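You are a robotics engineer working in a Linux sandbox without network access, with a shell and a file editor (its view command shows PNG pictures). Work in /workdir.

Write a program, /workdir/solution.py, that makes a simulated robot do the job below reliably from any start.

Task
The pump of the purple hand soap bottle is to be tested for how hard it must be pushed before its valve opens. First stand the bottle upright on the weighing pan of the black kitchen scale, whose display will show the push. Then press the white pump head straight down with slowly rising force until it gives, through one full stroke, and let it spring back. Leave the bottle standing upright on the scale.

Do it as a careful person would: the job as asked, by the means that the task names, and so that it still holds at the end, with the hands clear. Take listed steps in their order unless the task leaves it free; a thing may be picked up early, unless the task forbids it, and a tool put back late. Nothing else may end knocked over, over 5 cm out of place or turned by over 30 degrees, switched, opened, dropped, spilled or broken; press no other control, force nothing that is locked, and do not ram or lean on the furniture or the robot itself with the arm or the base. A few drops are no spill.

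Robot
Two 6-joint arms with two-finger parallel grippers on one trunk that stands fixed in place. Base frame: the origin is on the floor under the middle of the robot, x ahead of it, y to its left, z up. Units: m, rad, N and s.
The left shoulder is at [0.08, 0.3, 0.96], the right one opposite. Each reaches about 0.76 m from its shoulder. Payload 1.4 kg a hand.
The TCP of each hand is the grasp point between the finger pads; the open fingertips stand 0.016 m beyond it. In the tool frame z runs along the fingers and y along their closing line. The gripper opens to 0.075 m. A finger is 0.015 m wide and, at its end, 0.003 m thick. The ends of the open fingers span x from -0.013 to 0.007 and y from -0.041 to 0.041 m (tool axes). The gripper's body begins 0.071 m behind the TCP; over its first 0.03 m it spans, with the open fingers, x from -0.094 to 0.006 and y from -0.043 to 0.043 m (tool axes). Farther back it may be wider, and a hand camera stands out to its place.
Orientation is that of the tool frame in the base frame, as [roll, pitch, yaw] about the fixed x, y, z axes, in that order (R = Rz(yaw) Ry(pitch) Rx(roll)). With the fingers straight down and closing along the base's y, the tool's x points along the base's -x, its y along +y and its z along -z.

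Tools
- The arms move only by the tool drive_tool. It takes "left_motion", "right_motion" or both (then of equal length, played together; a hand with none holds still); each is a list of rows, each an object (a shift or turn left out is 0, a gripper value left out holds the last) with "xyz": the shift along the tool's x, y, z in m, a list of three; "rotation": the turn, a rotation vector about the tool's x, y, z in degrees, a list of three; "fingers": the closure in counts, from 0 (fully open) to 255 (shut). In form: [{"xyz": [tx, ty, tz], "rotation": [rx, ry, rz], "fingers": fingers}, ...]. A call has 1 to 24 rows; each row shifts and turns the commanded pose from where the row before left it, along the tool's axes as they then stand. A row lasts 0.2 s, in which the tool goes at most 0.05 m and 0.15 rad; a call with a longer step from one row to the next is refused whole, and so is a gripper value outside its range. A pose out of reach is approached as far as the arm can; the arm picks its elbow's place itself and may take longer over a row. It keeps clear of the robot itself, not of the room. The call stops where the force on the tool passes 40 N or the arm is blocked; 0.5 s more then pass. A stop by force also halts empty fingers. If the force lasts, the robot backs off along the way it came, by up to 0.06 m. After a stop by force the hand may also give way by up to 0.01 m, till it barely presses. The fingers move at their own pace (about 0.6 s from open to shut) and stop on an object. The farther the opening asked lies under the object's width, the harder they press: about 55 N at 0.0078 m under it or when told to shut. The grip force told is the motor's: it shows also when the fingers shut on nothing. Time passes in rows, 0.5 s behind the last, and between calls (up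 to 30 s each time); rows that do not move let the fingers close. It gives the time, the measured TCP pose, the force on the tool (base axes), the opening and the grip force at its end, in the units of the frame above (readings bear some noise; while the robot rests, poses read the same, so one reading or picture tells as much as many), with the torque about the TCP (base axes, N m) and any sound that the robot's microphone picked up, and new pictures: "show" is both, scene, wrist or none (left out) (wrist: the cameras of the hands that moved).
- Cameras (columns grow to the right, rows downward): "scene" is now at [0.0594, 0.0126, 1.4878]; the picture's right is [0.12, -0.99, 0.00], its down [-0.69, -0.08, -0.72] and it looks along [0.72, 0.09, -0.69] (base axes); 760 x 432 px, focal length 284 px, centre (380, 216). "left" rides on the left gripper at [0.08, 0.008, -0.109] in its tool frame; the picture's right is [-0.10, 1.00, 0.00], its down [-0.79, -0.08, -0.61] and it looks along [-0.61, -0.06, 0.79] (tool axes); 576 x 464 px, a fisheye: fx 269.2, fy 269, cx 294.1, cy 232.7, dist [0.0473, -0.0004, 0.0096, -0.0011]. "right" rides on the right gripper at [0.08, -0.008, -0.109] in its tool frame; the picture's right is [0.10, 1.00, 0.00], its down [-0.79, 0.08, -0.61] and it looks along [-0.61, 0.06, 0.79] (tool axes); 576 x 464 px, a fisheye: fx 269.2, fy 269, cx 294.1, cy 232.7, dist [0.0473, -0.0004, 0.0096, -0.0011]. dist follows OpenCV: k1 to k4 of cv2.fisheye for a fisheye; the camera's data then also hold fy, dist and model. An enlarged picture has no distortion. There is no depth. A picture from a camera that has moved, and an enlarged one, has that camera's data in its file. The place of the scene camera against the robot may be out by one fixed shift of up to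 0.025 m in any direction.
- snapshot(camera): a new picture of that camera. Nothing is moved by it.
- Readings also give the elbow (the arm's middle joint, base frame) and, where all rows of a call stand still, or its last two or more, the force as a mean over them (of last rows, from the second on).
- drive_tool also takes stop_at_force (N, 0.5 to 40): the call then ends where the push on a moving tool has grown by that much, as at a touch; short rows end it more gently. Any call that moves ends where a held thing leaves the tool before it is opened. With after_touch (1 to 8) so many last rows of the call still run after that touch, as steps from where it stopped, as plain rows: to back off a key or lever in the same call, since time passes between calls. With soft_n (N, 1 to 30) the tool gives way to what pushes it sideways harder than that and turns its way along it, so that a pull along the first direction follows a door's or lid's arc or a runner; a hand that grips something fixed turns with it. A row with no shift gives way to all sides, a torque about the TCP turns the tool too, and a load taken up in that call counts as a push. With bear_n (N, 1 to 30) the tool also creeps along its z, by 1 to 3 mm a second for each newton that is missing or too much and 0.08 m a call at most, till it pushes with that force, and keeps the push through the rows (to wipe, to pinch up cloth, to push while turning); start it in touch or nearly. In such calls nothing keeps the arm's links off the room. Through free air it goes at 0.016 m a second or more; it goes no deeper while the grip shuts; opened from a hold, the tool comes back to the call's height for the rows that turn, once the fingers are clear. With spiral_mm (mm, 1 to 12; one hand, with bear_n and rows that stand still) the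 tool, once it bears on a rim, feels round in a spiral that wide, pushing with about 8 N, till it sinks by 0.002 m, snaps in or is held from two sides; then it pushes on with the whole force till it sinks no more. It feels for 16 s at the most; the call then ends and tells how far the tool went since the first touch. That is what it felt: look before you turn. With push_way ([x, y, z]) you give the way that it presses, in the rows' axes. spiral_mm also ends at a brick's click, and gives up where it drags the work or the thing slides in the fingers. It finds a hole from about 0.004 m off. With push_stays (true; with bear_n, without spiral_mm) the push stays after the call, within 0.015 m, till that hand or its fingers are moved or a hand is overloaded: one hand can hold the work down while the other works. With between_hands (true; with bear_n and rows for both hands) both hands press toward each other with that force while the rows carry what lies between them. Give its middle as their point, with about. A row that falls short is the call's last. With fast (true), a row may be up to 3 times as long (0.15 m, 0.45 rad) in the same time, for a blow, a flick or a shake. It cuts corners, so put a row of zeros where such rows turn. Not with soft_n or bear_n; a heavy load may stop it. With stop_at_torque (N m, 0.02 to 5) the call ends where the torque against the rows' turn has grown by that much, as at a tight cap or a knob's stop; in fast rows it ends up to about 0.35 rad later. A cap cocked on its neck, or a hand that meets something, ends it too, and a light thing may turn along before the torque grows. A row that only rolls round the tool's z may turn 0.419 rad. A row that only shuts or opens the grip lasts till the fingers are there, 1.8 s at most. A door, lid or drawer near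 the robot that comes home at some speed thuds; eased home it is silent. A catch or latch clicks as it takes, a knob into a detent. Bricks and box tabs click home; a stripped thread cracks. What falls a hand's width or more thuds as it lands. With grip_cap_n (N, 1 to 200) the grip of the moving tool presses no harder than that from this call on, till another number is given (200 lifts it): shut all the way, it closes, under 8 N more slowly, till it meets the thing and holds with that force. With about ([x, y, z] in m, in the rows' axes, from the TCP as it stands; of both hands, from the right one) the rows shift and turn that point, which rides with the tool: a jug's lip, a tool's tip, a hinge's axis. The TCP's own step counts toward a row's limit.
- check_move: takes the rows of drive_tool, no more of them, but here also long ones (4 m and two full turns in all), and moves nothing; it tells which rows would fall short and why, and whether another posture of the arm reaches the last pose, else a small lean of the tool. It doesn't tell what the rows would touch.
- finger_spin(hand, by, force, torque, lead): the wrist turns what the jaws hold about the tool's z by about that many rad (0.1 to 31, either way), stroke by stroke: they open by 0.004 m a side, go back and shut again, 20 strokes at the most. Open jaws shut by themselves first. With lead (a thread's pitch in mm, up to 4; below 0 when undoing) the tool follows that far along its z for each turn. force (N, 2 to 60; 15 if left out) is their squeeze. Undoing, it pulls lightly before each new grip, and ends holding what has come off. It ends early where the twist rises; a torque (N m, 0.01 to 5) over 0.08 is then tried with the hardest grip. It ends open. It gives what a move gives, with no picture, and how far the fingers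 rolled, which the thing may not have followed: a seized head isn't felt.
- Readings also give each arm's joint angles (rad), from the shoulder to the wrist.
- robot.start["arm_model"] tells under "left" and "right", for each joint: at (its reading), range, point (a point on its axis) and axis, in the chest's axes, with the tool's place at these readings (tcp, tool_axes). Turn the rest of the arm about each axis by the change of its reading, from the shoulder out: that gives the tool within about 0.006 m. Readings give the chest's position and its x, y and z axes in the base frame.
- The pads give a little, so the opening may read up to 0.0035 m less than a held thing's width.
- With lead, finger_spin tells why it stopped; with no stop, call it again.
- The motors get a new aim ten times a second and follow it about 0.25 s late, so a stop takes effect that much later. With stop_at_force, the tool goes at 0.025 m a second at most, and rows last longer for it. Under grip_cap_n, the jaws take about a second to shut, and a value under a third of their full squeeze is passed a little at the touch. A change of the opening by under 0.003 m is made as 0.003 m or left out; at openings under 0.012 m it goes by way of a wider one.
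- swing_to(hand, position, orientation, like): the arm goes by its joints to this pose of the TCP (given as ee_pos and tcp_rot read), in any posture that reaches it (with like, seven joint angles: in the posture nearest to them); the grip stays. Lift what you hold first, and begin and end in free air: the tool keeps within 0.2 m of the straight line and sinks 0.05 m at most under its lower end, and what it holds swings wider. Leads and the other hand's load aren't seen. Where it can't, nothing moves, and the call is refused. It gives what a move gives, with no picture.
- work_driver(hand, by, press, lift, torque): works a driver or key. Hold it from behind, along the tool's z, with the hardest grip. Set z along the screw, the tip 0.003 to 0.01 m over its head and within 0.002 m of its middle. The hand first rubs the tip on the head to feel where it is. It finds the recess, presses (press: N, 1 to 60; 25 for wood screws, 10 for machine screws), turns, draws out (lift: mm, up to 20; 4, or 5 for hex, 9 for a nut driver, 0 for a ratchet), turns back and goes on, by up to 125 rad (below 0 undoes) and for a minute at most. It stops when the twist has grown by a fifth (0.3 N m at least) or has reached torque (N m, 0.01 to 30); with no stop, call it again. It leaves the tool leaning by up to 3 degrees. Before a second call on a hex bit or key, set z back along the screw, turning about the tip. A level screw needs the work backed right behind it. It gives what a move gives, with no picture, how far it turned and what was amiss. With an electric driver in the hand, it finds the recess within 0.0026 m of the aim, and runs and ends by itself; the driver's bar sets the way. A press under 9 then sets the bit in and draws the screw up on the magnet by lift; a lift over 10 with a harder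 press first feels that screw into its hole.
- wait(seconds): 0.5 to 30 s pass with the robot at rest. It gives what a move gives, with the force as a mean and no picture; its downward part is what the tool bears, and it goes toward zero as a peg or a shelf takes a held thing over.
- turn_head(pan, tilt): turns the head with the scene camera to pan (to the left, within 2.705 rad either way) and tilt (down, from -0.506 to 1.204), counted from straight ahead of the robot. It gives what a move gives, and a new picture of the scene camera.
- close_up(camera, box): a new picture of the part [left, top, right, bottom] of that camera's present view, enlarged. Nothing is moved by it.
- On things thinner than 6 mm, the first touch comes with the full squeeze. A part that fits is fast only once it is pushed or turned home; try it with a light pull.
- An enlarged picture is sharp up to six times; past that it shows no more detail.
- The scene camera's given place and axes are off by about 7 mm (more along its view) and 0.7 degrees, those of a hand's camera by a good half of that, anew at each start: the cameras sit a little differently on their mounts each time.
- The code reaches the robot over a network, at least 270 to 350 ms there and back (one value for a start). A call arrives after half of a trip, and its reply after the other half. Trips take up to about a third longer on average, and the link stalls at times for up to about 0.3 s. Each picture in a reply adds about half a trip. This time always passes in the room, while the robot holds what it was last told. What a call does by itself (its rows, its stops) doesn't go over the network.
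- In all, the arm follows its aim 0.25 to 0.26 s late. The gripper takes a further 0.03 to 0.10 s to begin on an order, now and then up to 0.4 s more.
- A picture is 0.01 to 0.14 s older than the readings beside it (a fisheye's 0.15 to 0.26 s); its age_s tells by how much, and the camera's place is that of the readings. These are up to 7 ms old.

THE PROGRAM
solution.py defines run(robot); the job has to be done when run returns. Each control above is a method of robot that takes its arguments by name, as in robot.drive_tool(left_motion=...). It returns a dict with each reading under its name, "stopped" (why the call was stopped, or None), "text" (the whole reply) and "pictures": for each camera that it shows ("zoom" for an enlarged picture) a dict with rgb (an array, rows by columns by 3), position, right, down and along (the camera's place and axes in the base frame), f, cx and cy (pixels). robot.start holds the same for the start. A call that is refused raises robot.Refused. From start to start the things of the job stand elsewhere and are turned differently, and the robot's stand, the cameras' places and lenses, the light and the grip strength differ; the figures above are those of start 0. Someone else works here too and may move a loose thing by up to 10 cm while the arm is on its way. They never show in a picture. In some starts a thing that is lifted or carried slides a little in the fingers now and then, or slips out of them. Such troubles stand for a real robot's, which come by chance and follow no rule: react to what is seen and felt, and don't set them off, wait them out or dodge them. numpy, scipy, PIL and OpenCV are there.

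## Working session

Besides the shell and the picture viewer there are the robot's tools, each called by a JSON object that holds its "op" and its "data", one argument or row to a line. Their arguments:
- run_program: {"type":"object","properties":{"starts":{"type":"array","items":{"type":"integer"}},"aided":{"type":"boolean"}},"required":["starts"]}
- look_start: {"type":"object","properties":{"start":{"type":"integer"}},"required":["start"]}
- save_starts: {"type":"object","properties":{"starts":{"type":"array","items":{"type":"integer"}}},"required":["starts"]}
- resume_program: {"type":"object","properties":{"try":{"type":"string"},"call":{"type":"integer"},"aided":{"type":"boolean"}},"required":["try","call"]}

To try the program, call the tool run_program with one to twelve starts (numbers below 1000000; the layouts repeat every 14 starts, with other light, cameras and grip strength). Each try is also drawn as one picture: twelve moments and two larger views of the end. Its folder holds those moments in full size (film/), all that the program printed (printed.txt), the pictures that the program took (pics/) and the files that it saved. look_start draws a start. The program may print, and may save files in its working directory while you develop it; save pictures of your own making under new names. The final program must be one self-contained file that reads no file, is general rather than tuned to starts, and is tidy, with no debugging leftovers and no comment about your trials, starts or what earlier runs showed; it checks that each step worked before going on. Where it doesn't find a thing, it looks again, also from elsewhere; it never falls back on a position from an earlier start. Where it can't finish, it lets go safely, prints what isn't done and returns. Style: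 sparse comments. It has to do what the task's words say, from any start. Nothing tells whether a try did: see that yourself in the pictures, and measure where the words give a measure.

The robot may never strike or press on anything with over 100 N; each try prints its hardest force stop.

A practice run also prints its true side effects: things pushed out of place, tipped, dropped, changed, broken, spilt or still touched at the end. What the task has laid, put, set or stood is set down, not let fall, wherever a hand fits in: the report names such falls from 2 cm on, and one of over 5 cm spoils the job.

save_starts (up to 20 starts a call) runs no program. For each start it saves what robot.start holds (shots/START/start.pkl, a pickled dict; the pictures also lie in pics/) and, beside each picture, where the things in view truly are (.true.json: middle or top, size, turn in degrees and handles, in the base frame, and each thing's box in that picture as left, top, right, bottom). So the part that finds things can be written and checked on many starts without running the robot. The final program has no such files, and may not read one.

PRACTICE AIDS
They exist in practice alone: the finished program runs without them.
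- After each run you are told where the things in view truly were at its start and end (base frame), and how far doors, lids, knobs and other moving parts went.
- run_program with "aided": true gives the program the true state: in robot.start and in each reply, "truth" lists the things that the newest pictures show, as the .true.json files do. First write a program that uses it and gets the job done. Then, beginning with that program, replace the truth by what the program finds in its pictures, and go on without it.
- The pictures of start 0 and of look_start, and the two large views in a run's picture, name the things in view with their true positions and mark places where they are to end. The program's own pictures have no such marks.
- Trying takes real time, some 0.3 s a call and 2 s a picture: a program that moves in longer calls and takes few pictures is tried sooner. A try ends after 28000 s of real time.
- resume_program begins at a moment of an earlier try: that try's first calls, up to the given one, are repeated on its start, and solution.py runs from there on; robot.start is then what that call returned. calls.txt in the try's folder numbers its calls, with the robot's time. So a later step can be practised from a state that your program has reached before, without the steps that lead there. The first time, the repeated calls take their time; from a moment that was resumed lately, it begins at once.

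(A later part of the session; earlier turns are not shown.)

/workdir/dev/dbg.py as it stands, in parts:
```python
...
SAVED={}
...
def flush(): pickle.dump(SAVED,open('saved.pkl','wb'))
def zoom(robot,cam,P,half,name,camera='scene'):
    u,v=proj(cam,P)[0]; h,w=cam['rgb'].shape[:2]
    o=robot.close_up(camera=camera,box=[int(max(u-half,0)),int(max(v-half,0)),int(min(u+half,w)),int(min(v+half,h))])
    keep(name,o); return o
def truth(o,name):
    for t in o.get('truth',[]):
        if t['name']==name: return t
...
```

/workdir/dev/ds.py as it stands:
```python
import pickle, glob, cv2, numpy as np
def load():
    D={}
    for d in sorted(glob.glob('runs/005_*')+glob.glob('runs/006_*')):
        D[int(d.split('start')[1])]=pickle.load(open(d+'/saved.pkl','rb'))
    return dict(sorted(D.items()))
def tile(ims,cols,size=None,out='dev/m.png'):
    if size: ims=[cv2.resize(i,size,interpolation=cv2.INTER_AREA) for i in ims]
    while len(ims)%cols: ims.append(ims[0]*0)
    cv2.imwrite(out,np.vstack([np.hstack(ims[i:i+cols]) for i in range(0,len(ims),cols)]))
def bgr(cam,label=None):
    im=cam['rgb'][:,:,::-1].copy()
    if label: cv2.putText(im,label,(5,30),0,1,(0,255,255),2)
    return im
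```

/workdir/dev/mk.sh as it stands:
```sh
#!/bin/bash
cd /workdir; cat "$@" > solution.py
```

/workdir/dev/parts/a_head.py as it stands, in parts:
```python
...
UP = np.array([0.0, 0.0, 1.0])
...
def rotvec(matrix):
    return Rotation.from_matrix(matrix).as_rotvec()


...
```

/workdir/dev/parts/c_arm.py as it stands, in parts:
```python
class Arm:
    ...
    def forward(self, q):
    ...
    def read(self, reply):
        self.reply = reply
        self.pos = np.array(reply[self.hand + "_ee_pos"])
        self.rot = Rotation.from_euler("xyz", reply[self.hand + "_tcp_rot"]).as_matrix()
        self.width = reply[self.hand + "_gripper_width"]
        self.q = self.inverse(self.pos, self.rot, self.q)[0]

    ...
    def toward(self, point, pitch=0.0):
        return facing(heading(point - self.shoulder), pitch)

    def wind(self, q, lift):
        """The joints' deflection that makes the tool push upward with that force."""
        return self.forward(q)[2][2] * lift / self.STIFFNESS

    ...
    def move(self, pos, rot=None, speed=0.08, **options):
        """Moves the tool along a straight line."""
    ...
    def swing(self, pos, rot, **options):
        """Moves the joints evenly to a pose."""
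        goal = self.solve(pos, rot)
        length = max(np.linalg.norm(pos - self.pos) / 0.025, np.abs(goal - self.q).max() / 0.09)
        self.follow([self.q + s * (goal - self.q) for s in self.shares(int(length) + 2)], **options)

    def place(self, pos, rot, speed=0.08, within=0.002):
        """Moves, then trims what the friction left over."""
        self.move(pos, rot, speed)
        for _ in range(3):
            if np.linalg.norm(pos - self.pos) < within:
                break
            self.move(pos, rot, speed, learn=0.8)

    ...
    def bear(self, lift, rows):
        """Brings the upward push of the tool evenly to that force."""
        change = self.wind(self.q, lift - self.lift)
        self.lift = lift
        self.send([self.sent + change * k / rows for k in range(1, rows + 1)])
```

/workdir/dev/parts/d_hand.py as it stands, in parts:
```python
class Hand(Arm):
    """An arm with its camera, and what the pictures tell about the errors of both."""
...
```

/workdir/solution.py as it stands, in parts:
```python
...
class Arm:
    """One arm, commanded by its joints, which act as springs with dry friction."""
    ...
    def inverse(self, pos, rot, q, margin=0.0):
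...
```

```bash
cd /workdir && cat runs/007_start10/log.txt; cat runs/007_start10/calls.txt | cut -c1-150 | tail -32; python3 - <<'E'
import sys; sys.path.insert(0,'dev')
from ds import *
d=pickle.load(open('runs/007_start10/saved.pkl','rb'))
tile([bgr(o['pictures']['zoom'],k) for k,o in d.items()],4,size=(400,400))
E
```

```text
True [ 0.0016 -0.0032 -0.0026]
look 0.18 [0.6059 0.0519 1.0687] 0.7 [0.7 1.1 0. ]
app     l t=19.4 p=[0.4367 0.1278 1.0715] e=[-169.2   75.9    2.8] pitch=0.2 dq=[ 2. -9.  3. -8. -4. -7.] L=0.0 F=[1.0, 1.7, -0.8] w=0.075 | ([0.6, 0.052, 0.997], -90.0, 0) -0.0
look 0.1 [0.608  0.0537 1.0687] 0.76 [ 0.9  1.  -0. ]
app     l t=23.0 p=[0.5154 0.0935 1.0692] e=[-92.6  39.8   0.5] pitch=1.3 dq=[-5.  6. -7.  5. -5. -5.] L=0.0 F=[-3.1, 0.7, -0.6] w=0.075 | ([0.6, 0.052, 0.997], -90.0, 0) -0.0
look 0.05 [0.6101 0.05   1.0699] 0.69 [ 0.   0.2 -0. ]
app     l t=27.4 p=[0.5625 0.0747 1.0694] e=[-47.6  24.7  -0.5] pitch=1.2 dq=[  4.   8. -10.   9.   8.   7.] L=0.0 F=[-2.8, 2.5, 0.1] w=0.075 | ([0.6, 0.052, 0.997], -90.0, 0) -0.0
look 0.025 [0.6094 0.0488 1.0716] 0.65 [ 0.3  0.4 -0. ]
app     l t=29.9 p=[0.5871 0.0611 1.0686] e=[-22.3  12.3  -3. ] pitch=0.5 dq=[  5.   9. -10.   4.   8.   4.] L=0.0 F=[-3.8, 3.0, -0.9] w=0.075 | ([0.6, 0.052, 0.997], -90.0, 0) -0.0
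look 0.0 [0.6088 0.049  1.0717] 0.73 [ 0.6  0.5 -0. ]
app     l t=32.5 p=[0.6097 0.0493 1.0725] e=[0.9 0.3 0.8] pitch=0.6 dq=[ 5. 10. -6.  2.  7. -7.] L=0.0 F=[-5.1, 3.0, -0.1] w=0.075 | ([0.6, 0.052, 0.997], -90.0, 0) -0.0
at      l t=35.0 p=[0.6098 0.0494 1.0726] e=[1.  0.4 0.9] pitch=0.3 dq=[  6. -12.   6.   3.   7.  -3.] L=0.0 F=[4.3, -1.6, 1.6] w=0.075 | ([0.6, 0.052, 0.997], -90.0, 0) -0.0
grip    l t=38.0 p=[0.6096 0.0491 1.0728] e=[0.8 0.1 1.1] pitch=0.3 dq=[  6. -11.   6.   2.   8.  -3.] L=0.0 F=[2.7, -0.6, 0.4] w=0.0332 | ([0.6, 0.052, 0.997], -90.0, 0) -0.0
held [-0.0022  0.001  -0.0027] 0.5949489711284148
bear    l t=40.6 p=[0.6096 0.0491 1.0753] e=[0.8 0.1 3.6] pitch=-0.2 dq=[ 4. -9.  6.  8.  1. -2.] L=4.6 F=[0.9, 0.0, -6.3] w=0.0332 | ([0.6, 0.052, 0.997], -90.0, 0) -0.0
up      l t=43.8 p=[0.6097 0.0476 1.111 ] e=[ 0.9 -1.4 -0.7] pitch=0.6 dq=[  2. -21.  10.  15.   0.   4.] L=4.6 F=[5.2, -3.1, -5.0] w=0.0332 | ([0.599, 0.05, 1.032], -90.0, 1) -0.0
over    l t=51.6 p=[0.6268 0.2706 1.1087] e=[ 0.   1.6 -3. ] pitch=0.9 dq=[ -3.   8. -13.  -1.  -0.  -1.] L=4.6 F=[-10.6, 0.5, -7.5] w=0.0332 | ([0.615, 0.269, 1.032], -69.0, 1) -0.0
held [-0.0025  0.0002 -0.002 ] 0.6768698707301015 [0.008  0.0087 0.9999]
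low     l t=54.2 p=[0.6265 0.2686 1.0922] e=[-0.3 -0.4  2.5] pitch=0.8 dq=[  4.  11.  11. -10.   8.  -0.] L=4.6 F=[0.5, 0.0, -1.5] w=0.0332 | ([0.614, 0.27, 1.015], -69.0, 1) -0.0
down    l t=55.6 p=[0.6262 0.2684 1.0911] e=[-0.6 -0.6  1.4] pitch=0.8 dq=[ 3. 11.  6. -5.  6.  0.] L=3.0 F=[-0.3, 0.2, 0.2] w=0.0332 | ([0.615, 0.27, 1.015], -69.0, 1) -0.0
down    l t=57.1 p=[0.6265 0.2685 1.0905] e=[-0.3 -0.5  0.8] pitch=0.7 dq=[4. 9. 4. 2. 8. 1.] L=1.5 F=[-2.5, -0.4, 0.8] w=0.0332 | ([0.615, 0.27, 1.015], -69.0, 1) -0.0
down    l t=58.7 p=[0.6263 0.2685 1.0896] e=[-0.5 -0.5 -0.1] pitch=0.8 dq=[3. 9. 2. 2. 7. 1.] L=0.0 F=[-0.5, 0.7, 1.9] w=0.0332 | ([0.615, 0.27, 1.015], -69.0, 1) -0.0
open    l t=61.0 p=[0.6262 0.2693 1.0903] e=[-0.6  0.3  0.6] pitch=0.8 dq=[ 5. 10.  4. -1.  7.  2.] L=0.0 F=[-0.5, 0.4, -0.4] w=0.0747 | ([0.614, 0.269, 1.015], -69.0, 0) -0.0
stood [-0.0034 -0.0003 -0.0022] 0.8220868261530139 [0.0005 0.0074 1.    ]
look [0.6197 0.2682 1.0858] 0.77 [0.0126 0.0013 0.9999]
pre     l t=74.4 p=[0.5723 0.272  1.1677] e=[-47.4   3.8  81.9] pitch=6.4 dq=[  5.  10. -15.   9.   4.   5.] L=0.0 F=[-7.3, 2.0, -5.0] w=0.0 | ([0.614, 0.269, 1.015], -69.0, 0) -0.0
look [0.6209 0.2679 1.0869] 0.75 [0.0053 0.0023 1.    ]
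pre     l t=77.0 p=[0.6113 0.2676 1.1607] e=[-9.6 -0.3 73.8] pitch=6.4 dq=[  3.  10. -13. -10.   3.   0.] L=0.0 F=[-9.0, 2.4, -3.3] w=0.0 | ([0.614, 0.269, 1.015], -69.0, 0) -0.0
look [0.6215 0.268  1.0865] 0.75 [0.0022 0.0049 1.    ]
pre     l t=79.3 p=[0.6128 0.2678 1.1536] e=[-8.7 -0.2 67.1] pitch=6.1 dq=[ 2. 10.  5. -7.  4. -1.] L=0.0 F=[0.9, -0.4, 1.1] w=0.0 | ([0.614, 0.269, 1.015], -69.0, 0) -0.0
press   l t=82.6 p=[0.6129 0.2676 1.1464] e=[-8.6 -0.4 59.9] pitch=6.9 dq=[ 2.  6. -7. -4.  4. -1.] L=-2.0 F=[-1.7, 0.7, 1.0] w=0.0 | ([0.614, 0.269, 1.015], -69.0, 0) 0.0013
   see [-0.2 -0.  -0.5] 0.76 [0.0174 0.0037 0.9998] 0.8
press   l t=85.8 p=[0.6132 0.2674 1.1434] e=[-8.3 -0.6 56.9] pitch=7.3 dq=[ 1.  3. -9. -6.  3.  1.] L=-4.0 F=[-1.3, 0.7, 2.9] w=0.0 | ([0.614, 0.269, 1.015], -69.0, 0) 0.0037
   see [-0.5  0.2 -1.5] 0.79 [0.0222 0.0025 0.9998] 3.1
press   l t=89.0 p=[0.6131 0.2676 1.1406] e=[-8.4 -0.4 54.1] pitch=7.7 dq=[  2.   1. -11.  -8.   4.   0.] L=-6.0 F=[-4.2, 0.6, 3.9] w=0.0 | ([0.614, 0.269, 1.015], -69.0, 0) 0.0057
   see [-0.3  0.3 -2.4] 0.8 [0.024  0.0028 0.9997] 5.1
26 50.3 s drive_tool
27 51.6 s drive_tool
28 52.0 s close_up
29 54.2 s drive_tool
30 55.6 s drive_tool
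31 57.1 s drive_tool
32 58.7 s drive_tool
33 61.0 s drive_tool
34 61.4 s close_up
35 63.9 s drive_tool
36 66.0 s drive_tool
37 67.2 s drive_tool
38 68.5 s drive_tool
39 69.8 s drive_tool
40 72.9 s drive_tool
41 74.4 s drive_tool
42 74.8 s close_up
43 77.0 s drive_tool
44 77.5 s close_up
45 79.3 s drive_tool
46 79.7 s close_up
47 80.5 s close_up
48 82.6 s drive_tool
49 83.0 s close_up
50 83.7 s close_up
51 85.8 s drive_tool
52 86.3 s close_up
53 86.9 s close_up
54 89.0 s drive_tool
55 89.4 s close_up
56 90.1 s close_up
57 92.7 s drive_tool
```

View /workdir/dev/m.png

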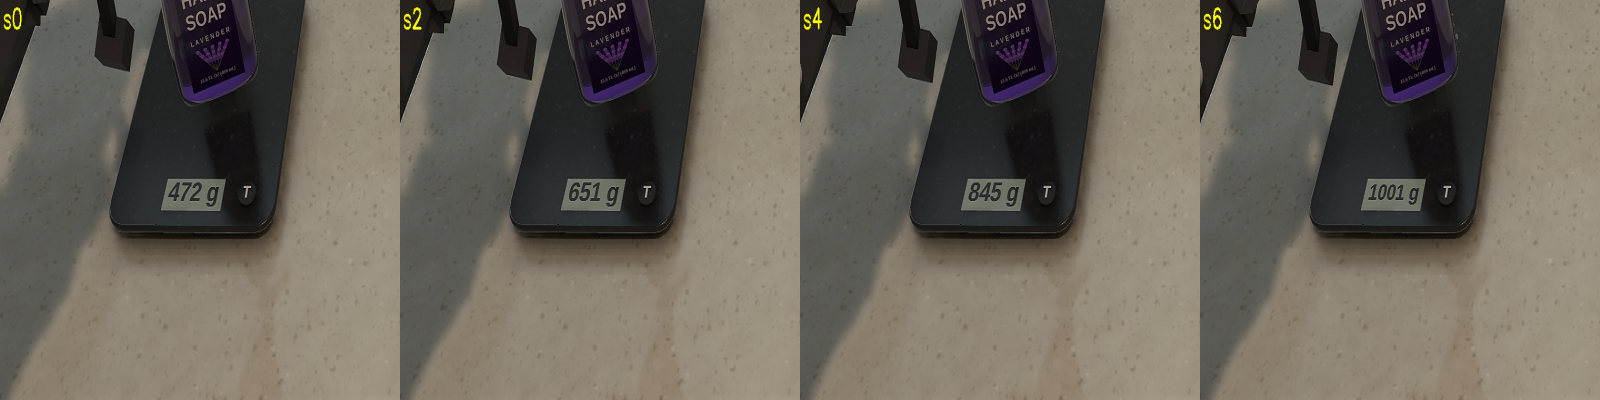

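View /workdir/runs/007_start10/film.png

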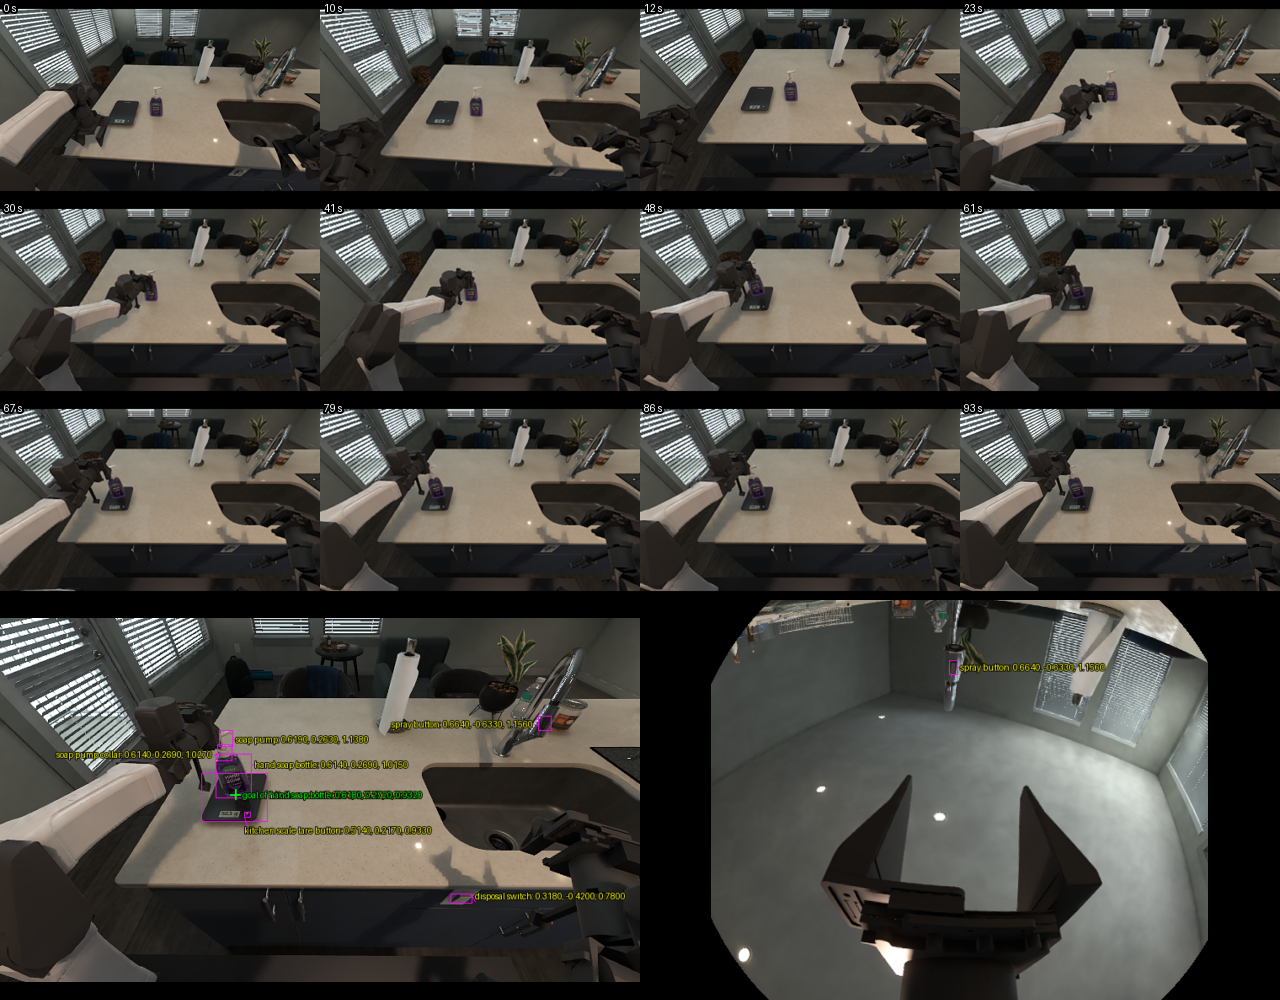

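```bash
cd /workdir && cat > dev/rs.py <<'E'
LOG=open('log.txt','w')
def log(*a): print(*a,file=LOG,flush=True)
def say(A,tag,goal=None):
    o=A.reply; b=truth(o,'hand soap bottle'); p=truth(o,'soap pump'); cp,cr,_=A.forward(A.sent)
    log(f"{tag:7s} {A.hand[0]} t={o['t']:.1f} p={A.pos} cmd={((cp-A.pos)*1000).round()} {np.degrees(np.linalg.norm(rotvec(cr@A.rot.T))):.1f} pitch={-np.degrees(np.arcsin(A.rot[2,2])):.1f} dq={((A.sent-A.q)*1000).round()} L={A.lift:.1f} F={o[A.hand+'_contact_force']}",'|',b and (b['centre'],b['tilt']),p and p['now'])
def revive(robot,start,hand,dq):
    now=robot.start
    robot.start=pickle.load(open(f'/workdir/runs/006_start{start}/saved.pkl','rb'))['start']
    A=Hand(robot,hand); A.q=np.array(A.home); A.read(robot.wait(seconds=0.5))
    for _ in range(3): A.read(A.reply)
    A.sent=A.q+np.array(dq)/1000
    return A
E
cat > dev/e6.py <<'E'
def run(robot):
  try:
    log(list(robot.start))
    A=revive(robot,10,'left',[2,10,5,-7,4,-1]); say(A,'go'); log(A.q,A.forward(A.q)[2][2])
    cam=robot.snapshot(camera='scene')['pictures']['scene']; pan=np.array([0.618,0.272,0.932])
    try:
        for L in [3,6]+list(np.arange(6.25,14,0.25)):
            A.bear(-L,8 if L<6.1 else 1); say(A,'press')
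    except Trouble as e: log(A.reply['text'][:600]); say(A,'stop')
    down=(A.rot.T@-UP).tolist()
    for k in range(3):
        A.read(robot.drive_tool(left_motion=[{}]*24,bear_n=14,push_way=down,push_stays=True)); log(A.reply['text'][:400]); say(A,'bear')
        zoom(robot,cam,pan-[0.09,0,0],45,f's{k}')
  finally: flush()
E
dev/mk.sh dev/parts/{a_head,b_vision,c_arm,d_hand}.py dev/dbg.py dev/rs.py dev/e6.py; python3 -c "import solution"; rm -f log.txt
```

```text
(no output)
```

{"op": "resume_program", "data": {
  "try": "007_start10",
  "call": 47,
  "aided": true
}}

```text
start 10: the program ran to its end; ended at 115 s after 16 calls; force stops 0; side effects: spilled 3 ml or g; soap pump is still touched; picture: runs/008_start10/film.png
truly, at the start (base frame, m): hand soap bottle middle [0.6, 0.052, 0.997], turned -90.0 degrees; kitchen scale pan top [0.618, 0.272, 0.932], turned -90.0 degrees; soap pump middle [0.603, 0.044, 1.121], slid to -0.0 (shut 0.0, open 0.013); kitchen scale tare button middle [0.514, 0.217, 0.933], slid to -0.0 (shut 0.0, open 0.002); disposal switch middle [0.318, -0.42, 0.78], turned to -6.0 degrees (shut -6.0, open 6.0); kitchen scale middle [0.6, 0.272, 0.923], turned -90.0 degrees; soap pump collar middle [0.6, 0.052, 1.009], turned -90.0 degrees
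truly, at the end (base frame, m): hand soap bottle middle [0.612, 0.268, 1.015], turned -68.0 degrees; kitchen scale pan top [0.618, 0.272, 0.932], turned -90.0 degrees; soap pump middle [0.617, 0.262, 1.137], slid to 0.0019 (shut 0.0, open 0.013); soap pump collar middle [0.612, 0.268, 1.027], turned -68.0 degrees; kitchen scale middle [0.6, 0.272, 0.923], turned -90.0 degrees; kitchen scale tare button middle [0.514, 0.217, 0.933], slid to -0.0 (shut 0.0, open 0.002); disposal switch middle [0.318, -0.42, 0.78], turned to -6.0 degrees (shut -6.0, open 6.0); spray button middle [0.664, -0.633, 1.156], slid to -0.0 (shut 0.0, open 0.003)
truly, parts that move: soap pump slides from 0 (shut) to 13 (open) mm: -0 at the start, -0 to 7.4 on the way, 1.9 at the end; kitchen scale tare button slides from 0 (shut) to 2 (open) mm: -0 at the start, -0 to -0 on the way, -0 at the end; disposal switch turns from -6 (shut) to 6 (open) degrees: -6 at the start, -6 to -6 on the way, -6 at the end; spray button slides from 0 (shut) to 3 (open) mm: -0 at the start, -0 to -0 on the way, -0 at the end
```

```bash
cd /workdir && cat runs/008_start10/log.txt
```

```text
['stopped', 'text', 't', 'left_ee_pos', 'left_tcp_rot', 'left_contact_force', 'left_wrist_torque', 'left_gripper_width', 'left_gripper_force', 'left_joint angles', 'left_elbow', 'right_ee_pos', 'right_tcp_rot', 'right_contact_force', 'right_wrist_torque', 'right_gripper_width', 'right_gripper_force', 'right_joint angles', 'right_elbow', 'chest position', 'chest axes', 'head pan, tilt', '4.80 times; it has an f, cx and cy of its own', 'truth', 'pictures', 'arm_model']
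go      l t=82.1 p=[0.6128 0.2679 1.1533] cmd=[ 2. -1. -6.] 0.5 pitch=6.1 dq=[ 2. 10.  5. -7.  4. -1.] L=0.0 F=[0.4, 0.9, 1.3] | ([0.614, 0.269, 1.015], 0) -0.0
[ 0.0593  0.1799  1.6191 -0.1211  1.5716 -0.0108] [-0.     -0.5337 -0.4865 -0.2342  0.0001 -0.0005]
press   l t=85.3 p=[0.6137 0.268  1.1449] cmd=[ -3.  -0. -33.] 5.8 pitch=7.1 dq=[ 2. 22. 14. 64.  2. -2.] L=-3.0 F=[-5.7, -0.7, -0.9] | ([0.614, 0.269, 1.015], 0) 0.0025
press   l t=87.8 p=[0.6139 0.2685 1.1406] cmd=[-10.  -0. -63.] 11.6 pitch=7.5 dq=[  3.  40.  25. 137.   4.  -0.] L=-6.0 F=[-5.4, -0.5, 3.2] | ([0.614, 0.269, 1.015], 0) 0.0057
press   l t=88.9 p=[0.6137 0.2681 1.1401] cmd=[-11.  -0. -66.] 11.8 pitch=7.7 dq=[  2.  41.  29. 137.   4.   0.] L=-6.2 F=[-3.2, -0.2, 2.4] | ([0.614, 0.269, 1.015], 0) 0.0062
press   l t=90.0 p=[0.6136 0.2678 1.1394] cmd=[-12.   0. -68.] 12.3 pitch=7.8 dq=[  2.  42.  29. 144.   3.  -0.] L=-6.5 F=[-2.2, 0.1, 4.3] | ([0.614, 0.269, 1.015], 0) 0.0065
press   l t=91.1 p=[0.6133 0.2667 1.1392] cmd=[-12.   1. -71.] 12.6 pitch=8.0 dq=[ -0.  44.  33. 143.   4.  -1.] L=-6.8 F=[-3.5, 0.5, 3.5] | ([0.614, 0.269, 1.015], 0) 0.0069
press   l t=92.2 p=[0.6135 0.2669 1.1396] cmd=[-13.   1. -74.] 13.2 pitch=7.9 dq=[ -1.  45.  34. 151.   1.   2.] L=-7.0 F=[0.1, -0.1, 5.3] | ([0.614, 0.269, 1.015], 0) 0.0064
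press   l t=93.3 p=[0.6135 0.2678 1.1392] cmd=[-14.   0. -76.] 13.7 pitch=7.9 dq=[  2.  47.  34. 158.   5.  -1.] L=-7.2 F=[0.7, -0.6, 6.7] | ([0.614, 0.269, 1.015], 0) 0.0066
t: 94.9
left_ee_pos: [0.6151, 0.2673, 1.1481]
left_tcp_rot: [3.035, 1.466, 2.976]
left_contact_force: [-0.3, 0.2, 0.6]
left_wrist_torque: [0.0, -0.14, 0.01]
left_gripper_width: 0.0
left_gripper_force: 17.2
left_joint angles: [0.061, 0.188, 0.0, 1.632, -0.145, 1.573, -0.01]
left_elbow: [0.1292, 0.2962, 1.2191]
right_ee_pos: [0.303, -0.4153, 1.1397]
right_tcp_rot: [2.289, 1.569, 1.845]
right_contact_force: [0.0, 0.4, 0.2]
right_wrist_torque: [0.0, -0.01, -0.02]
right_gripper_width: 0.075
right_gripper_force: 0.1
right_joint angles: [-0.443, -1.035, 0.0, 2.484, 0.124, 1.571, 0.002]
right_elbow: [
stop    l t=94.9 p=[0.6151 0.2673 1.1481] cmd=[-0.  0. -0.] 0.0 pitch=6.0 dq=[0. 0. 0. 0. 0. 0.] L=0.0 F=[-0.3, 0.2, 0.6] | ([0.614, 0.269, 1.015], 0) 0.0003
t: 100.6
left_ee_pos: [0.6168, 0.2667, 1.1384]
left_tcp_rot: [0.119, 1.478, 0.059]
left_contact_force: [0.6, 0.9, 7.7]
left_mean force: [2.44, -0.01, 6.8]
left_still pressing with: 14
left_wrist_torque: [-0.03, 0.09, -0.02]
left_gripper_width: 0.0
left_gripper_force: 17.3
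left_joint angles: [0.061, 0.188, 0.0, 1.861, -0.569, 1.573, -0.01]
left_elbow: [0.1292, 0.2962, 1.2191]
right_ee_pos: [0.303, 
bear    l t=100.6 p=[0.6168 0.2667 1.1384] cmd=[-2.  1. 10.] 11.2 pitch=-5.3 dq=[  -0.    0. -228.  424.    2.    0.] L=0.0 F=[0.6, 0.9, 7.7] | ([0.614, 0.269, 1.015], 0) 0.0068
t: 107.3
left_ee_pos: [0.6153, 0.2677, 1.1475]
left_tcp_rot: [0.033, 1.25, -0.023]
left_contact_force: [-2.2, 0.5, 2.3]
left_mean force: [0.05, 0.05, 10.9]
left_wrist_torque: [0.02, -0.17, -0.01]
left_gripper_width: 0.0
left_gripper_force: 17.2
left_joint angles: [0.059, 0.244, 0.0, 1.986, -0.983, 1.573, -0.012]
left_elbow: [0.1443, 0.295, 1.216]
right_ee_pos: [0.303, -0.4153, 1.1397]
right_tcp_ro
bear    l t=107.3 p=[0.6153 0.2677 1.1475] cmd=[-0. -0.  1.] 24.3 pitch=-18.4 dq=[   1.  -56. -353.  834.    0.    1.] L=0.0 F=[-2.2, 0.5, 2.3] | ([0.614, 0.269, 1.015], 0) 0.0015
t: 114.1
left_ee_pos: [0.6282, 0.2696, 1.1593]
left_tcp_rot: [0.01, 0.988, -0.031]
left_contact_force: [-0.5, -0.3, 1.2]
left_mean force: [-4.69, 0.55, 6.02]
left_wrist_torque: [-0.01, 0.03, -0.01]
left_gripper_width: 0.0
left_gripper_force: 17.1
left_joint angles: [0.058, 0.435, 0.0, 1.943, -1.389, 1.581, -0.014]
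left_elbow: [0.191, 0.292, 1.1989]
right_ee_pos: [0.303, -0.4153, 1.1397]
right_tcp_
bear    l t=114.1 p=[0.6282 0.2696 1.1593] cmd=[-13.  -2. -11.] 39.4 pitch=-33.4 dq=[   2. -248. -310. 1245.  -11.    4.] L=0.0 F=[-0.5, -0.3, 1.2] | ([0.612, 0.268, 1.015], 0) 0.002
```

```bash
cd /workdir && cat > dev/e6.py <<'E'
def rows_for(A,qs,begin):
    pos,rot,_=A.forward(begin); rows=[]
    for q in qs:
        p,r,_=A.forward(q); rows.append({"xyz":(rot.T@(p-pos)).tolist(),"rotation":np.degrees(rotvec(rot.T@r)).tolist()}); pos,rot=p,r
    return rows
def run(robot):
  try:
    A=revive(robot,10,'left',[2,10,5,-7,4,-1]); say(A,'go'); home=A.pos.copy(),A.rot.copy()
    cam=robot.snapshot(camera='scene')['pictures']['scene']; pan=np.array([0.618,0.272,0.932])
    def call(tag,rows,**k):
        A.read(robot.drive_tool(left_motion=rows,**k)); log(tag,A.reply['stopped'],[ (k,v) for k,v in A.reply.items() if k.startswith('left') and ('mean' in k or 'press' in k)],A.reply['text'].split('head pan')[-1][:300].replace('\n',' ')); say(A,tag)
    def back():
        zoom(robot,cam,pan-[0.09,0,0],45,f's{len(SAVED)}')
        try: A.read(robot.drive_tool(left_motion=[{"xyz":(A.rot.T@UP*0.03).tolist()}]*4,stop_at_force=40))
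        except Exception as e: log(e)
        say(A,'up'); A.sent=A.q.copy(); A.lift=0
        A.place(home[0]+0.01*UP,home[1]); A.place(*home); say(A,'back')
    # 1: wind up, then bear with still rows
    A.bear(-6,8); say(A,'press')
    down=(A.forward(A.sent)[1].T@-UP).tolist()
    call('v1',[{}]*10,bear_n=14,push_way=down,push_stays=True); back()
    # 2: all in one bear call
    q0=A.sent.copy(); w=A.wind(A.q,-6.0)
    rows=rows_for(A,[q0+w*k/20 for k in range(1,21)],q0)
    for r in rows: r['rotation']=(2*np.array(r['rotation'])).tolist()
    call('v2',rows+[{}]*4,bear_n=14,push_way=(A.rot.T@-UP).tolist(),push_stays=True); back()
    # 3: stop_at_force
    q0=A.sent.copy(); w=A.wind(A.q,-13.0)
    call('v3',rows_for(A,[q0+w*k/24 for k in range(1,25)],q0),stop_at_force=30); back()
  finally: flush()
E
dev/mk.sh dev/parts/{a_head,b_vision,c_arm,d_hand}.py dev/dbg.py dev/rs.py dev/e6.py; python3 -c "import solution"; rm -f log.txt
```

```text
(no output)
```

{"op": "resume_program", "data": {
  "try": "007_start10",
  "call": 47,
  "aided": true
}}

```text
start 10: the program ran to its end; ended at 140 s after 24 calls; force stops 0; side effects: spilled 4 ml or g; picture: runs/009_start10/film.png
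truly, at the start (base frame, m): hand soap bottle middle [0.6, 0.052, 0.997], turned -90.0 degrees; kitchen scale pan top [0.618, 0.272, 0.932], turned -90.0 degrees; soap pump middle [0.603, 0.044, 1.121], slid to -0.0 (shut 0.0, open 0.013); kitchen scale tare button middle [0.514, 0.217, 0.933], slid to -0.0 (shut 0.0, open 0.002); disposal switch middle [0.318, -0.42, 0.78], turned to -6.0 degrees (shut -6.0, open 6.0); kitchen scale middle [0.6, 0.272, 0.923], turned -90.0 degrees; soap pump collar middle [0.6, 0.052, 1.009], turned -90.0 degrees
truly, at the end (base frame, m): hand soap bottle middle [0.614, 0.269, 1.015], turned -69.0 degrees; kitchen scale pan top [0.618, 0.272, 0.932], turned -90.0 degrees; soap pump middle [0.619, 0.263, 1.139], slid to -0.0 (shut 0.0, open 0.013); soap pump collar middle [0.614, 0.269, 1.027], turned -69.0 degrees; kitchen scale middle [0.6, 0.272, 0.923], turned -90.0 degrees; kitchen scale tare button middle [0.514, 0.217, 0.933], slid to -0.0 (shut 0.0, open 0.002); disposal switch middle [0.318, -0.42, 0.78], turned to -6.0 degrees (shut -6.0, open 6.0); spray button middle [0.664, -0.633, 1.156], slid to -0.0 (shut 0.0, open 0.003)
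truly, parts that move: soap pump slides from 0 (shut) to 13 (open) mm: -0 at the start, -0 to 5.1 on the way, -0 at the end; kitchen scale tare button slides from 0 (shut) to 2 (open) mm: -0 at the start, -0 to -0 on the way, -0 at the end; disposal switch turns from -6 (shut) to 6 (open) degrees: -6 at the start, -6 to -6 on the way, -6 at the end; spray button slides from 0 (shut) to 3 (open) mm: -0 at the start, -0 to -0 on the way, -0 at the end
```

```bash
cd /workdir && cat runs/009_start10/log.txt
```

```text
go      l t=82.1 p=[0.6128 0.2679 1.1533] cmd=[ 2. -1. -6.] 0.5 pitch=6.1 dq=[ 2. 10.  5. -7.  4. -1.] L=0.0 F=[0.4, 0.9, 1.3] | ([0.614, 0.269, 1.015], 0) -0.0
press   l t=85.1 p=[0.6134 0.2675 1.1413] cmd=[-10.   1. -64.] 11.3 pitch=7.8 dq=[  1.  40.  32. 125.   3.  -0.] L=-6.0 F=[0.7, -0.3, 5.9] | ([0.614, 0.269, 1.015], 0) 0.0051
v1 stopped in row 10 (left hand): the arm was blocked (hand on something outside); the commanded pose is now the measured one [('left_mean force', [0.3, 0.51, 8.57])] , tilt: [0.0, 0.799] stops so far: 1 stopped in row 10 (left hand): the arm was blocked (hand on something outside); the commanded pose is now the measured one
v1      l t=88.5 p=[0.6209 0.2677 1.1494] cmd=[-17.   0. -72.] 19.4 pitch=-0.3 dq=[  2.  38. -66. 366.   1.   1.] L=-6.0 F=[-1.2, -0.2, 0.9] | ([0.614, 0.269, 1.015], 0) -0.0
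up      l t=94.9 p=[0.6219 0.268  1.2557] cmd=[ -18.    0. -179.] 16.9 pitch=2.2 dq=[   2.  -40.  502. -168.   -1.    1.] L=-6.0 F=[-8.9, 0.6, -7.4] | ([0.614, 0.269, 1.015], 0) -0.0
back    l t=101.2 p=[0.6132 0.2679 1.1538] cmd=[-6.  0.  5.] 1.2 pitch=6.3 dq=[  2. -26.  31. -24.   5.   0.] L=0.0 F=[4.7, -0.5, 2.5] | ([0.614, 0.269, 1.015], 0) -0.0
v2 stopped in row 24 (left hand): the arm was blocked (hand on something outside); the commanded pose is now the measured one [('left_mean force', [-2.33, 0.17, 8.53])] , tilt: [0.0, 0.799] stops so far: 2 stopped in row 24 (left hand): the arm was blocked (hand on something outside); the commanded pose is now the measured one
v2      l t=107.4 p=[0.6159 0.2677 1.146 ] cmd=[-8.  0. 13.] 0.7 pitch=4.5 dq=[  2. -30. -25.  66.   7.   4.] L=0.0 F=[-1.6, 0.1, 1.0] | ([0.614, 0.269, 1.015], 0) 0.0015
up      l t=113.6 p=[0.6199 0.2673 1.2521] cmd=[-12.   1. -93.] 2.3 pitch=7.4 dq=[   1. -170.  638. -507.    5.    5.] L=0.0 F=[-5.2, 1.2, -4.0] | ([0.614, 0.269, 1.015], 0) -0.0
back    l t=121.1 p=[0.6115 0.2675 1.152 ] cmd=[-2.  0.  9.] 1.6 pitch=6.5 dq=[ -1. -16.   8. -19.  -3.   2.] L=0.0 F=[5.2, 0.7, 0.9] | ([0.614, 0.269, 1.015], 0) -0.0
v3 stopped in row 24 (left hand): the arm was blocked (hand on something outside); the commanded pose is now the measured one [] , tilt: [0.0, 0.799] stops so far: 3 stopped in row 24 (left hand): the arm was blocked (hand on something outside); the commanded pose is now the measured one
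v3      l t=128.6 p=[0.6098 0.2676 1.1466] cmd=[-1.  0. 14.] 1.7 pitch=6.7 dq=[  0. -10. -17.  -3.   0.  -2.] L=0.0 F=[-2.3, 0.1, 0.8] | ([0.614, 0.269, 1.015], 0) 0.0015
up      l t=134.9 p=[0.6119 0.2675 1.2532] cmd=[ -3.   0. -92.] 4.6 pitch=9.5 dq=[   1. -165.  669. -583.    2.   -2.] L=0.0 F=[-6.4, 0.5, -5.6] | ([0.614, 0.269, 1.015], 0) -0.0
back    l t=139.8 p=[0.6119 0.2685 1.1523] cmd=[-3.  1.  8.] 1.7 pitch=6.4 dq=[ -5. -18.  17. -28. -11.   4.] L=0.0 F=[6.0, 0.1, 1.3] | ([0.614, 0.269, 1.015], 0) -0.0
```

```bash
cd /workdir && cat > dev/e6.py <<'E'
def rows_for(A,qs,begin):
    pos,rot,_=A.forward(begin); rows=[]
    for q in qs:
        p,r,_=A.forward(q); rows.append({"xyz":(rot.T@(p-pos)).tolist(),"rotation":np.degrees(rotvec(rot.T@r)).tolist()}); pos,rot=p,r
    return rows
def run(robot):
  try:
    A=revive(robot,10,'left',[2,10,5,-7,4,-1]); say(A,'go'); home=A.pos.copy(),A.rot.copy()
    def call(tag,rows,**k):
        A.read(robot.drive_tool(left_motion=rows,**k)); log(tag,A.reply['stopped'],[ (k,v) for k,v in A.reply.items() if k.startswith('left') and ('mean' in k or 'press' in k)]); say(A,tag)
    def back():
        A.lift=0; A.sent=A.q.copy() if A.reply['stopped'] else A.sent
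        A.place(home[0]+0.01*UP,home[1]); A.place(*home); say(A,'back')
    q0=A.sent.copy(); w=A.wind(A.q,-13.0)
    call('hold',rows_for(A,[q0+w*k/8 for k in range(1,9)],q0)+[{}]*16); back()
    q0=A.sent.copy(); w=A.wind(A.q,-13.0)
    call('updown',rows_for(A,[q0+w*k/8 for k in list(range(1,9))+[8]*8+list(range(7,-1,-1))],q0),stop_at_force=30); back()
    A.move(A.pos-0.15*A.rot[:,2])
    for P,pitch in (([0.42,0.05,0.95],1.3),([0.6,0.0,0.95],1.0)):
        P=np.array(P); R=A.toward(P,pitch)
        A.swing(P+[0,0,0.1],R); A.place(P,R); A.move(P-0.03*UP,R,speed=0.03); say(A,'touch'); log(A.forward(A.q)[2][2])
        try:
            for L in [3,6]+list(np.arange(7,25,1.0)):
                A.bear(-L,4 if L<6.1 else 1); say(A,'press')
        except Trouble as e: log(e)
        A.move(A.pos+0.12*UP)
  finally: flush()
E
dev/mk.sh dev/parts/{a_head,b_vision,c_arm,d_hand}.py dev/dbg.py dev/rs.py dev/e6.py; python3 -c "import solution"; rm -f log.txt
```

```text
(no output)
```

{"op": "resume_program", "data": {
  "try": "007_start10",
  "call": 47,
  "aided": true
}}

```text
start 10: the program crashed; ended at 127 s after 19 calls; force stops 0; side effects: spilled 3 ml or g; picture: runs/010_start10/film.png
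truly, at the start (base frame, m): hand soap bottle middle [0.6, 0.052, 0.997], turned -90.0 degrees; kitchen scale pan top [0.618, 0.272, 0.932], turned -90.0 degrees; soap pump middle [0.603, 0.044, 1.121], slid to -0.0 (shut 0.0, open 0.013); kitchen scale tare button middle [0.514, 0.217, 0.933], slid to -0.0 (shut 0.0, open 0.002); disposal switch middle [0.318, -0.42, 0.78], turned to -6.0 degrees (shut -6.0, open 6.0); kitchen scale middle [0.6, 0.272, 0.923], turned -90.0 degrees; soap pump collar middle [0.6, 0.052, 1.009], turned -90.0 degrees
truly, at the end (base frame, m): hand soap bottle middle [0.614, 0.269, 1.015], turned -69.0 degrees; kitchen scale pan top [0.618, 0.272, 0.932], turned -90.0 degrees; soap pump middle [0.619, 0.263, 1.139], slid to -0.0 (shut 0.0, open 0.013); soap pump collar middle [0.614, 0.269, 1.027], turned -69.0 degrees; kitchen scale tare button middle [0.514, 0.217, 0.933], slid to -0.0 (shut 0.0, open 0.002); kitchen scale middle [0.6, 0.272, 0.923], turned -90.0 degrees; disposal switch middle [0.318, -0.42, 0.78], turned to -6.0 degrees (shut -6.0, open 6.0); spray button middle [0.664, -0.633, 1.156], slid to -0.0 (shut 0.0, open 0.003)
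truly, parts that move: soap pump slides from 0 (shut) to 13 (open) mm: -0 at the start, -0 to 1.6 on the way, -0 at the end; kitchen scale tare button slides from 0 (shut) to 2 (open) mm: -0 at the start, -0 to -0 on the way, -0 at the end; disposal switch turns from -6 (shut) to 6 (open) degrees: -6 at the start, -6 to -6 on the way, -6 at the end; spray button slides from 0 (shut) to 3 (open) mm: -0 at the start, -0 to -0 on the way, -0 at the end
Traceback (most recent call last):
  File "solution.py", line 525, in run
    A.swing(P+[0,0,0.1],R); A.place(P,R); A.move(P-0.03*UP,R,speed=0.03); say(A,'touch'); log(A.forward(A.q)[2][2])
    ~~~~~~~^^^^^^^^^^^^^^^
  File "solution.py", line 393, in swing
    goal = self.solve(pos, rot)
  File "solution.py", line 318, in solve
    raise Trouble(f"the {self.hand} arm does not reach {np.round(pos, 3)}")
<run_path>.Trouble: the left arm does not reach [0.42 0.05 1.05]
```

```bash
cd /workdir && cat runs/010_start10/log.txt | cut -c1-190
```

```text
go      l t=82.1 p=[0.6128 0.2679 1.1533] cmd=[ 2. -1. -6.] 0.5 pitch=6.1 dq=[ 2. 10.  5. -7.  4. -1.] L=0.0 F=[0.4, 0.9, 1.3] | ([0.614, 0.269, 1.015], 0) -0.0
hold stopped in row 24 (left hand): the arm was blocked (hand on something outside); the commanded pose is now the measured one [('left_mean force', [0.53, 0.62, 11.26])]
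hold    l t=88.3 p=[0.6159 0.2675 1.1464] cmd=[-1. -0.  1.] 0.5 pitch=6.1 dq=[ 2. -2. -8. 18.  5.  1.] L=0.0 F=[-2.4, -0.6, -0.1] | ([0.614, 0.269, 1.015], 0) 0.0016
back    l t=99.2 p=[0.6121 0.2681 1.1515] cmd=[-1. -1. 20.] 4.3 pitch=6.6 dq=[  2. -22.  15. -68.   1.  -5.] L=0.0 F=[2.0, -0.4, 0.5] | ([0.614, 0.269, 1.015], 0) -0.0
updown None []
updown  l t=113.9 p=[0.609  0.2682 1.1498] cmd=[ 2. -1. 22.] 4.6 pitch=6.9 dq=[  1. -11.   1. -71.  -2.  -1.] L=0.0 F=[-2.4, 0.4, -1.5] | ([0.614, 0.269, 1.015], 0) -0.0
back    l t=123.2 p=[0.6101 0.269  1.1496] cmd=[-2.  1. 26.] 4.4 pitch=7.7 dq=[ -4. -27.   1. -52.  -5.   2.] L=0.0 F=[-0.6, -0.9, -2.8] | ([0.614, 0.269, 1.015], 0) -0.0
```

```bash
cd /workdir && cat > dev/e6.py <<'E'
def run(robot):
  try:
    A=revive(robot,10,'left',[2,10,5,-7,4,-1]); say(A,'go'); home=A.pos.copy(),A.rot.copy()
    A.move(A.pos-0.2*A.rot[:,2])
    for P,pitch in (([0.42,0.1,0.955],1.4),([0.6,0.0,0.955],0.9)):
        P=np.array(P); R=A.toward(P,pitch)
        A.swing(np.array([0.45,0.1,1.08]),A.toward(P,0.5))
        A.swing(P+[0,0,0.02],R); A.place(P,R); A.move(P-0.03*UP,R,speed=0.03,learn=0); say(A,'touch'); log(A.forward(A.q)[2][2])
        try:
            for L in [3,6]+list(np.arange(7,25,1.0)):
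                A.bear(-L,4 if L<6.1 else 1); say(A,'press')
        except Trouble as e: log(e)
        A.move(A.pos+0.04*UP)
  finally: flush()
E
dev/mk.sh dev/parts/{a_head,b_vision,c_arm,d_hand}.py dev/dbg.py dev/rs.py dev/e6.py; python3 - <<'E'
import solution as S, pickle, numpy as np
class R: start=pickle.load(open('/workdir/runs/006_start10/saved.pkl','rb'))['start']
A=S.Arm(R,'left'); print(A.limits)
for P,pitch in (([0.42,0.1,0.975],1.4),([0.6,0.0,0.975],0.9),([0.45,0.1,1.08],0.5)):
    P=np.array(P); print(A.inverse(P,A.toward(P,pitch),A.q,0.01))
E
rm -f log.txt
```

```text
[[-2.5831  3.0194]
 [-1.5359  2.0595]
 [ 0.0349  3.0543]
 [-1.5359  1.5359]
 [ 0.0349  3.1067]
 [-2.0595  2.0595]]
(array([0.5073, 0.5821, 1.0747, 1.3139, 1.5707, 0.0001]), np.float64(3.7352586665316725e-07))
(array([0.5072, 0.9904, 0.5175, 0.9378, 1.5707, 0.0001]), np.float64(0.015938865404079138))
(array([ 0.4741, -0.0891,  1.857 ,  0.3028,  1.5707,  0.0001]), np.float64(2.2282516106674317e-07))
```

{"op": "resume_program", "data": {
  "try": "007_start10",
  "call": 47,
  "aided": true
}}

```text
start 10: the program crashed; ended at 126 s after 29 calls; force stops 0; side effects: none; picture: runs/011_start10/film.png
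truly, at the start (base frame, m): hand soap bottle middle [0.6, 0.052, 0.997], turned -90.0 degrees; kitchen scale pan top [0.618, 0.272, 0.932], turned -90.0 degrees; soap pump middle [0.603, 0.044, 1.121], slid to -0.0 (shut 0.0, open 0.013); kitchen scale tare button middle [0.514, 0.217, 0.933], slid to -0.0 (shut 0.0, open 0.002); disposal switch middle [0.318, -0.42, 0.78], turned to -6.0 degrees (shut -6.0, open 6.0); kitchen scale middle [0.6, 0.272, 0.923], turned -90.0 degrees; soap pump collar middle [0.6, 0.052, 1.009], turned -90.0 degrees
truly, at the end (base frame, m): hand soap bottle middle [0.614, 0.269, 1.015], turned -69.0 degrees; kitchen scale pan top [0.618, 0.272, 0.932], turned -90.0 degrees; soap pump middle [0.619, 0.263, 1.139], slid to -0.0 (shut 0.0, open 0.013); kitchen scale tare button middle [0.514, 0.217, 0.933], slid to -0.0 (shut 0.0, open 0.002); kitchen scale middle [0.6, 0.272, 0.923], turned -90.0 degrees; soap pump collar middle [0.614, 0.269, 1.027], turned -69.0 degrees; disposal switch middle [0.318, -0.42, 0.78], turned to -6.0 degrees (shut -6.0, open 6.0); left base unit door middle [0.334, 0.281, 0.521], turned to 0.0 degrees (shut 0.0, open 108.0); spray button middle [0.664, -0.633, 1.156], slid to -0.0 (shut 0.0, open 0.003)
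truly, parts that move: soap pump slides from 0 (shut) to 13 (open) mm: -0 at the start, -0 to -0 on the way, -0 at the end; kitchen scale tare button slides from 0 (shut) to 2 (open) mm: -0 at the start, -0 to -0 on the way, -0 at the end; disposal switch turns from -6 (shut) to 6 (open) degrees: -6 at the start, -6 to -6 on the way, -6 at the end; spray button slides from 0 (shut) to 3 (open) mm: -0 at the start, -0 to -0 on the way, -0 at the end; left base unit door turns from 0 (shut) to 108 (open) degrees: 0 at the start, 0 to 0 on the way, 0 at the end
Traceback (most recent call last):
  File "solution.py", line 512, in run
    A.swing(P+[0,0,0.02],R); A.place(P,R); A.move(P-0.03*UP,R,speed=0.03,learn=0); say(A,'touch'); log(A.forward(A.q)[2][2])
    ~~~~~~~^^^^^^^^^^^^^^^^
  File "solution.py", line 393, in swing
    goal = self.solve(pos, rot)
  File "solution.py", line 318, in solve
    raise Trouble(f"the {self.hand} arm does not reach {np.round(pos, 3)}")
<run_path>.Trouble: the left arm does not reach [0.6   0.    0.975]
```

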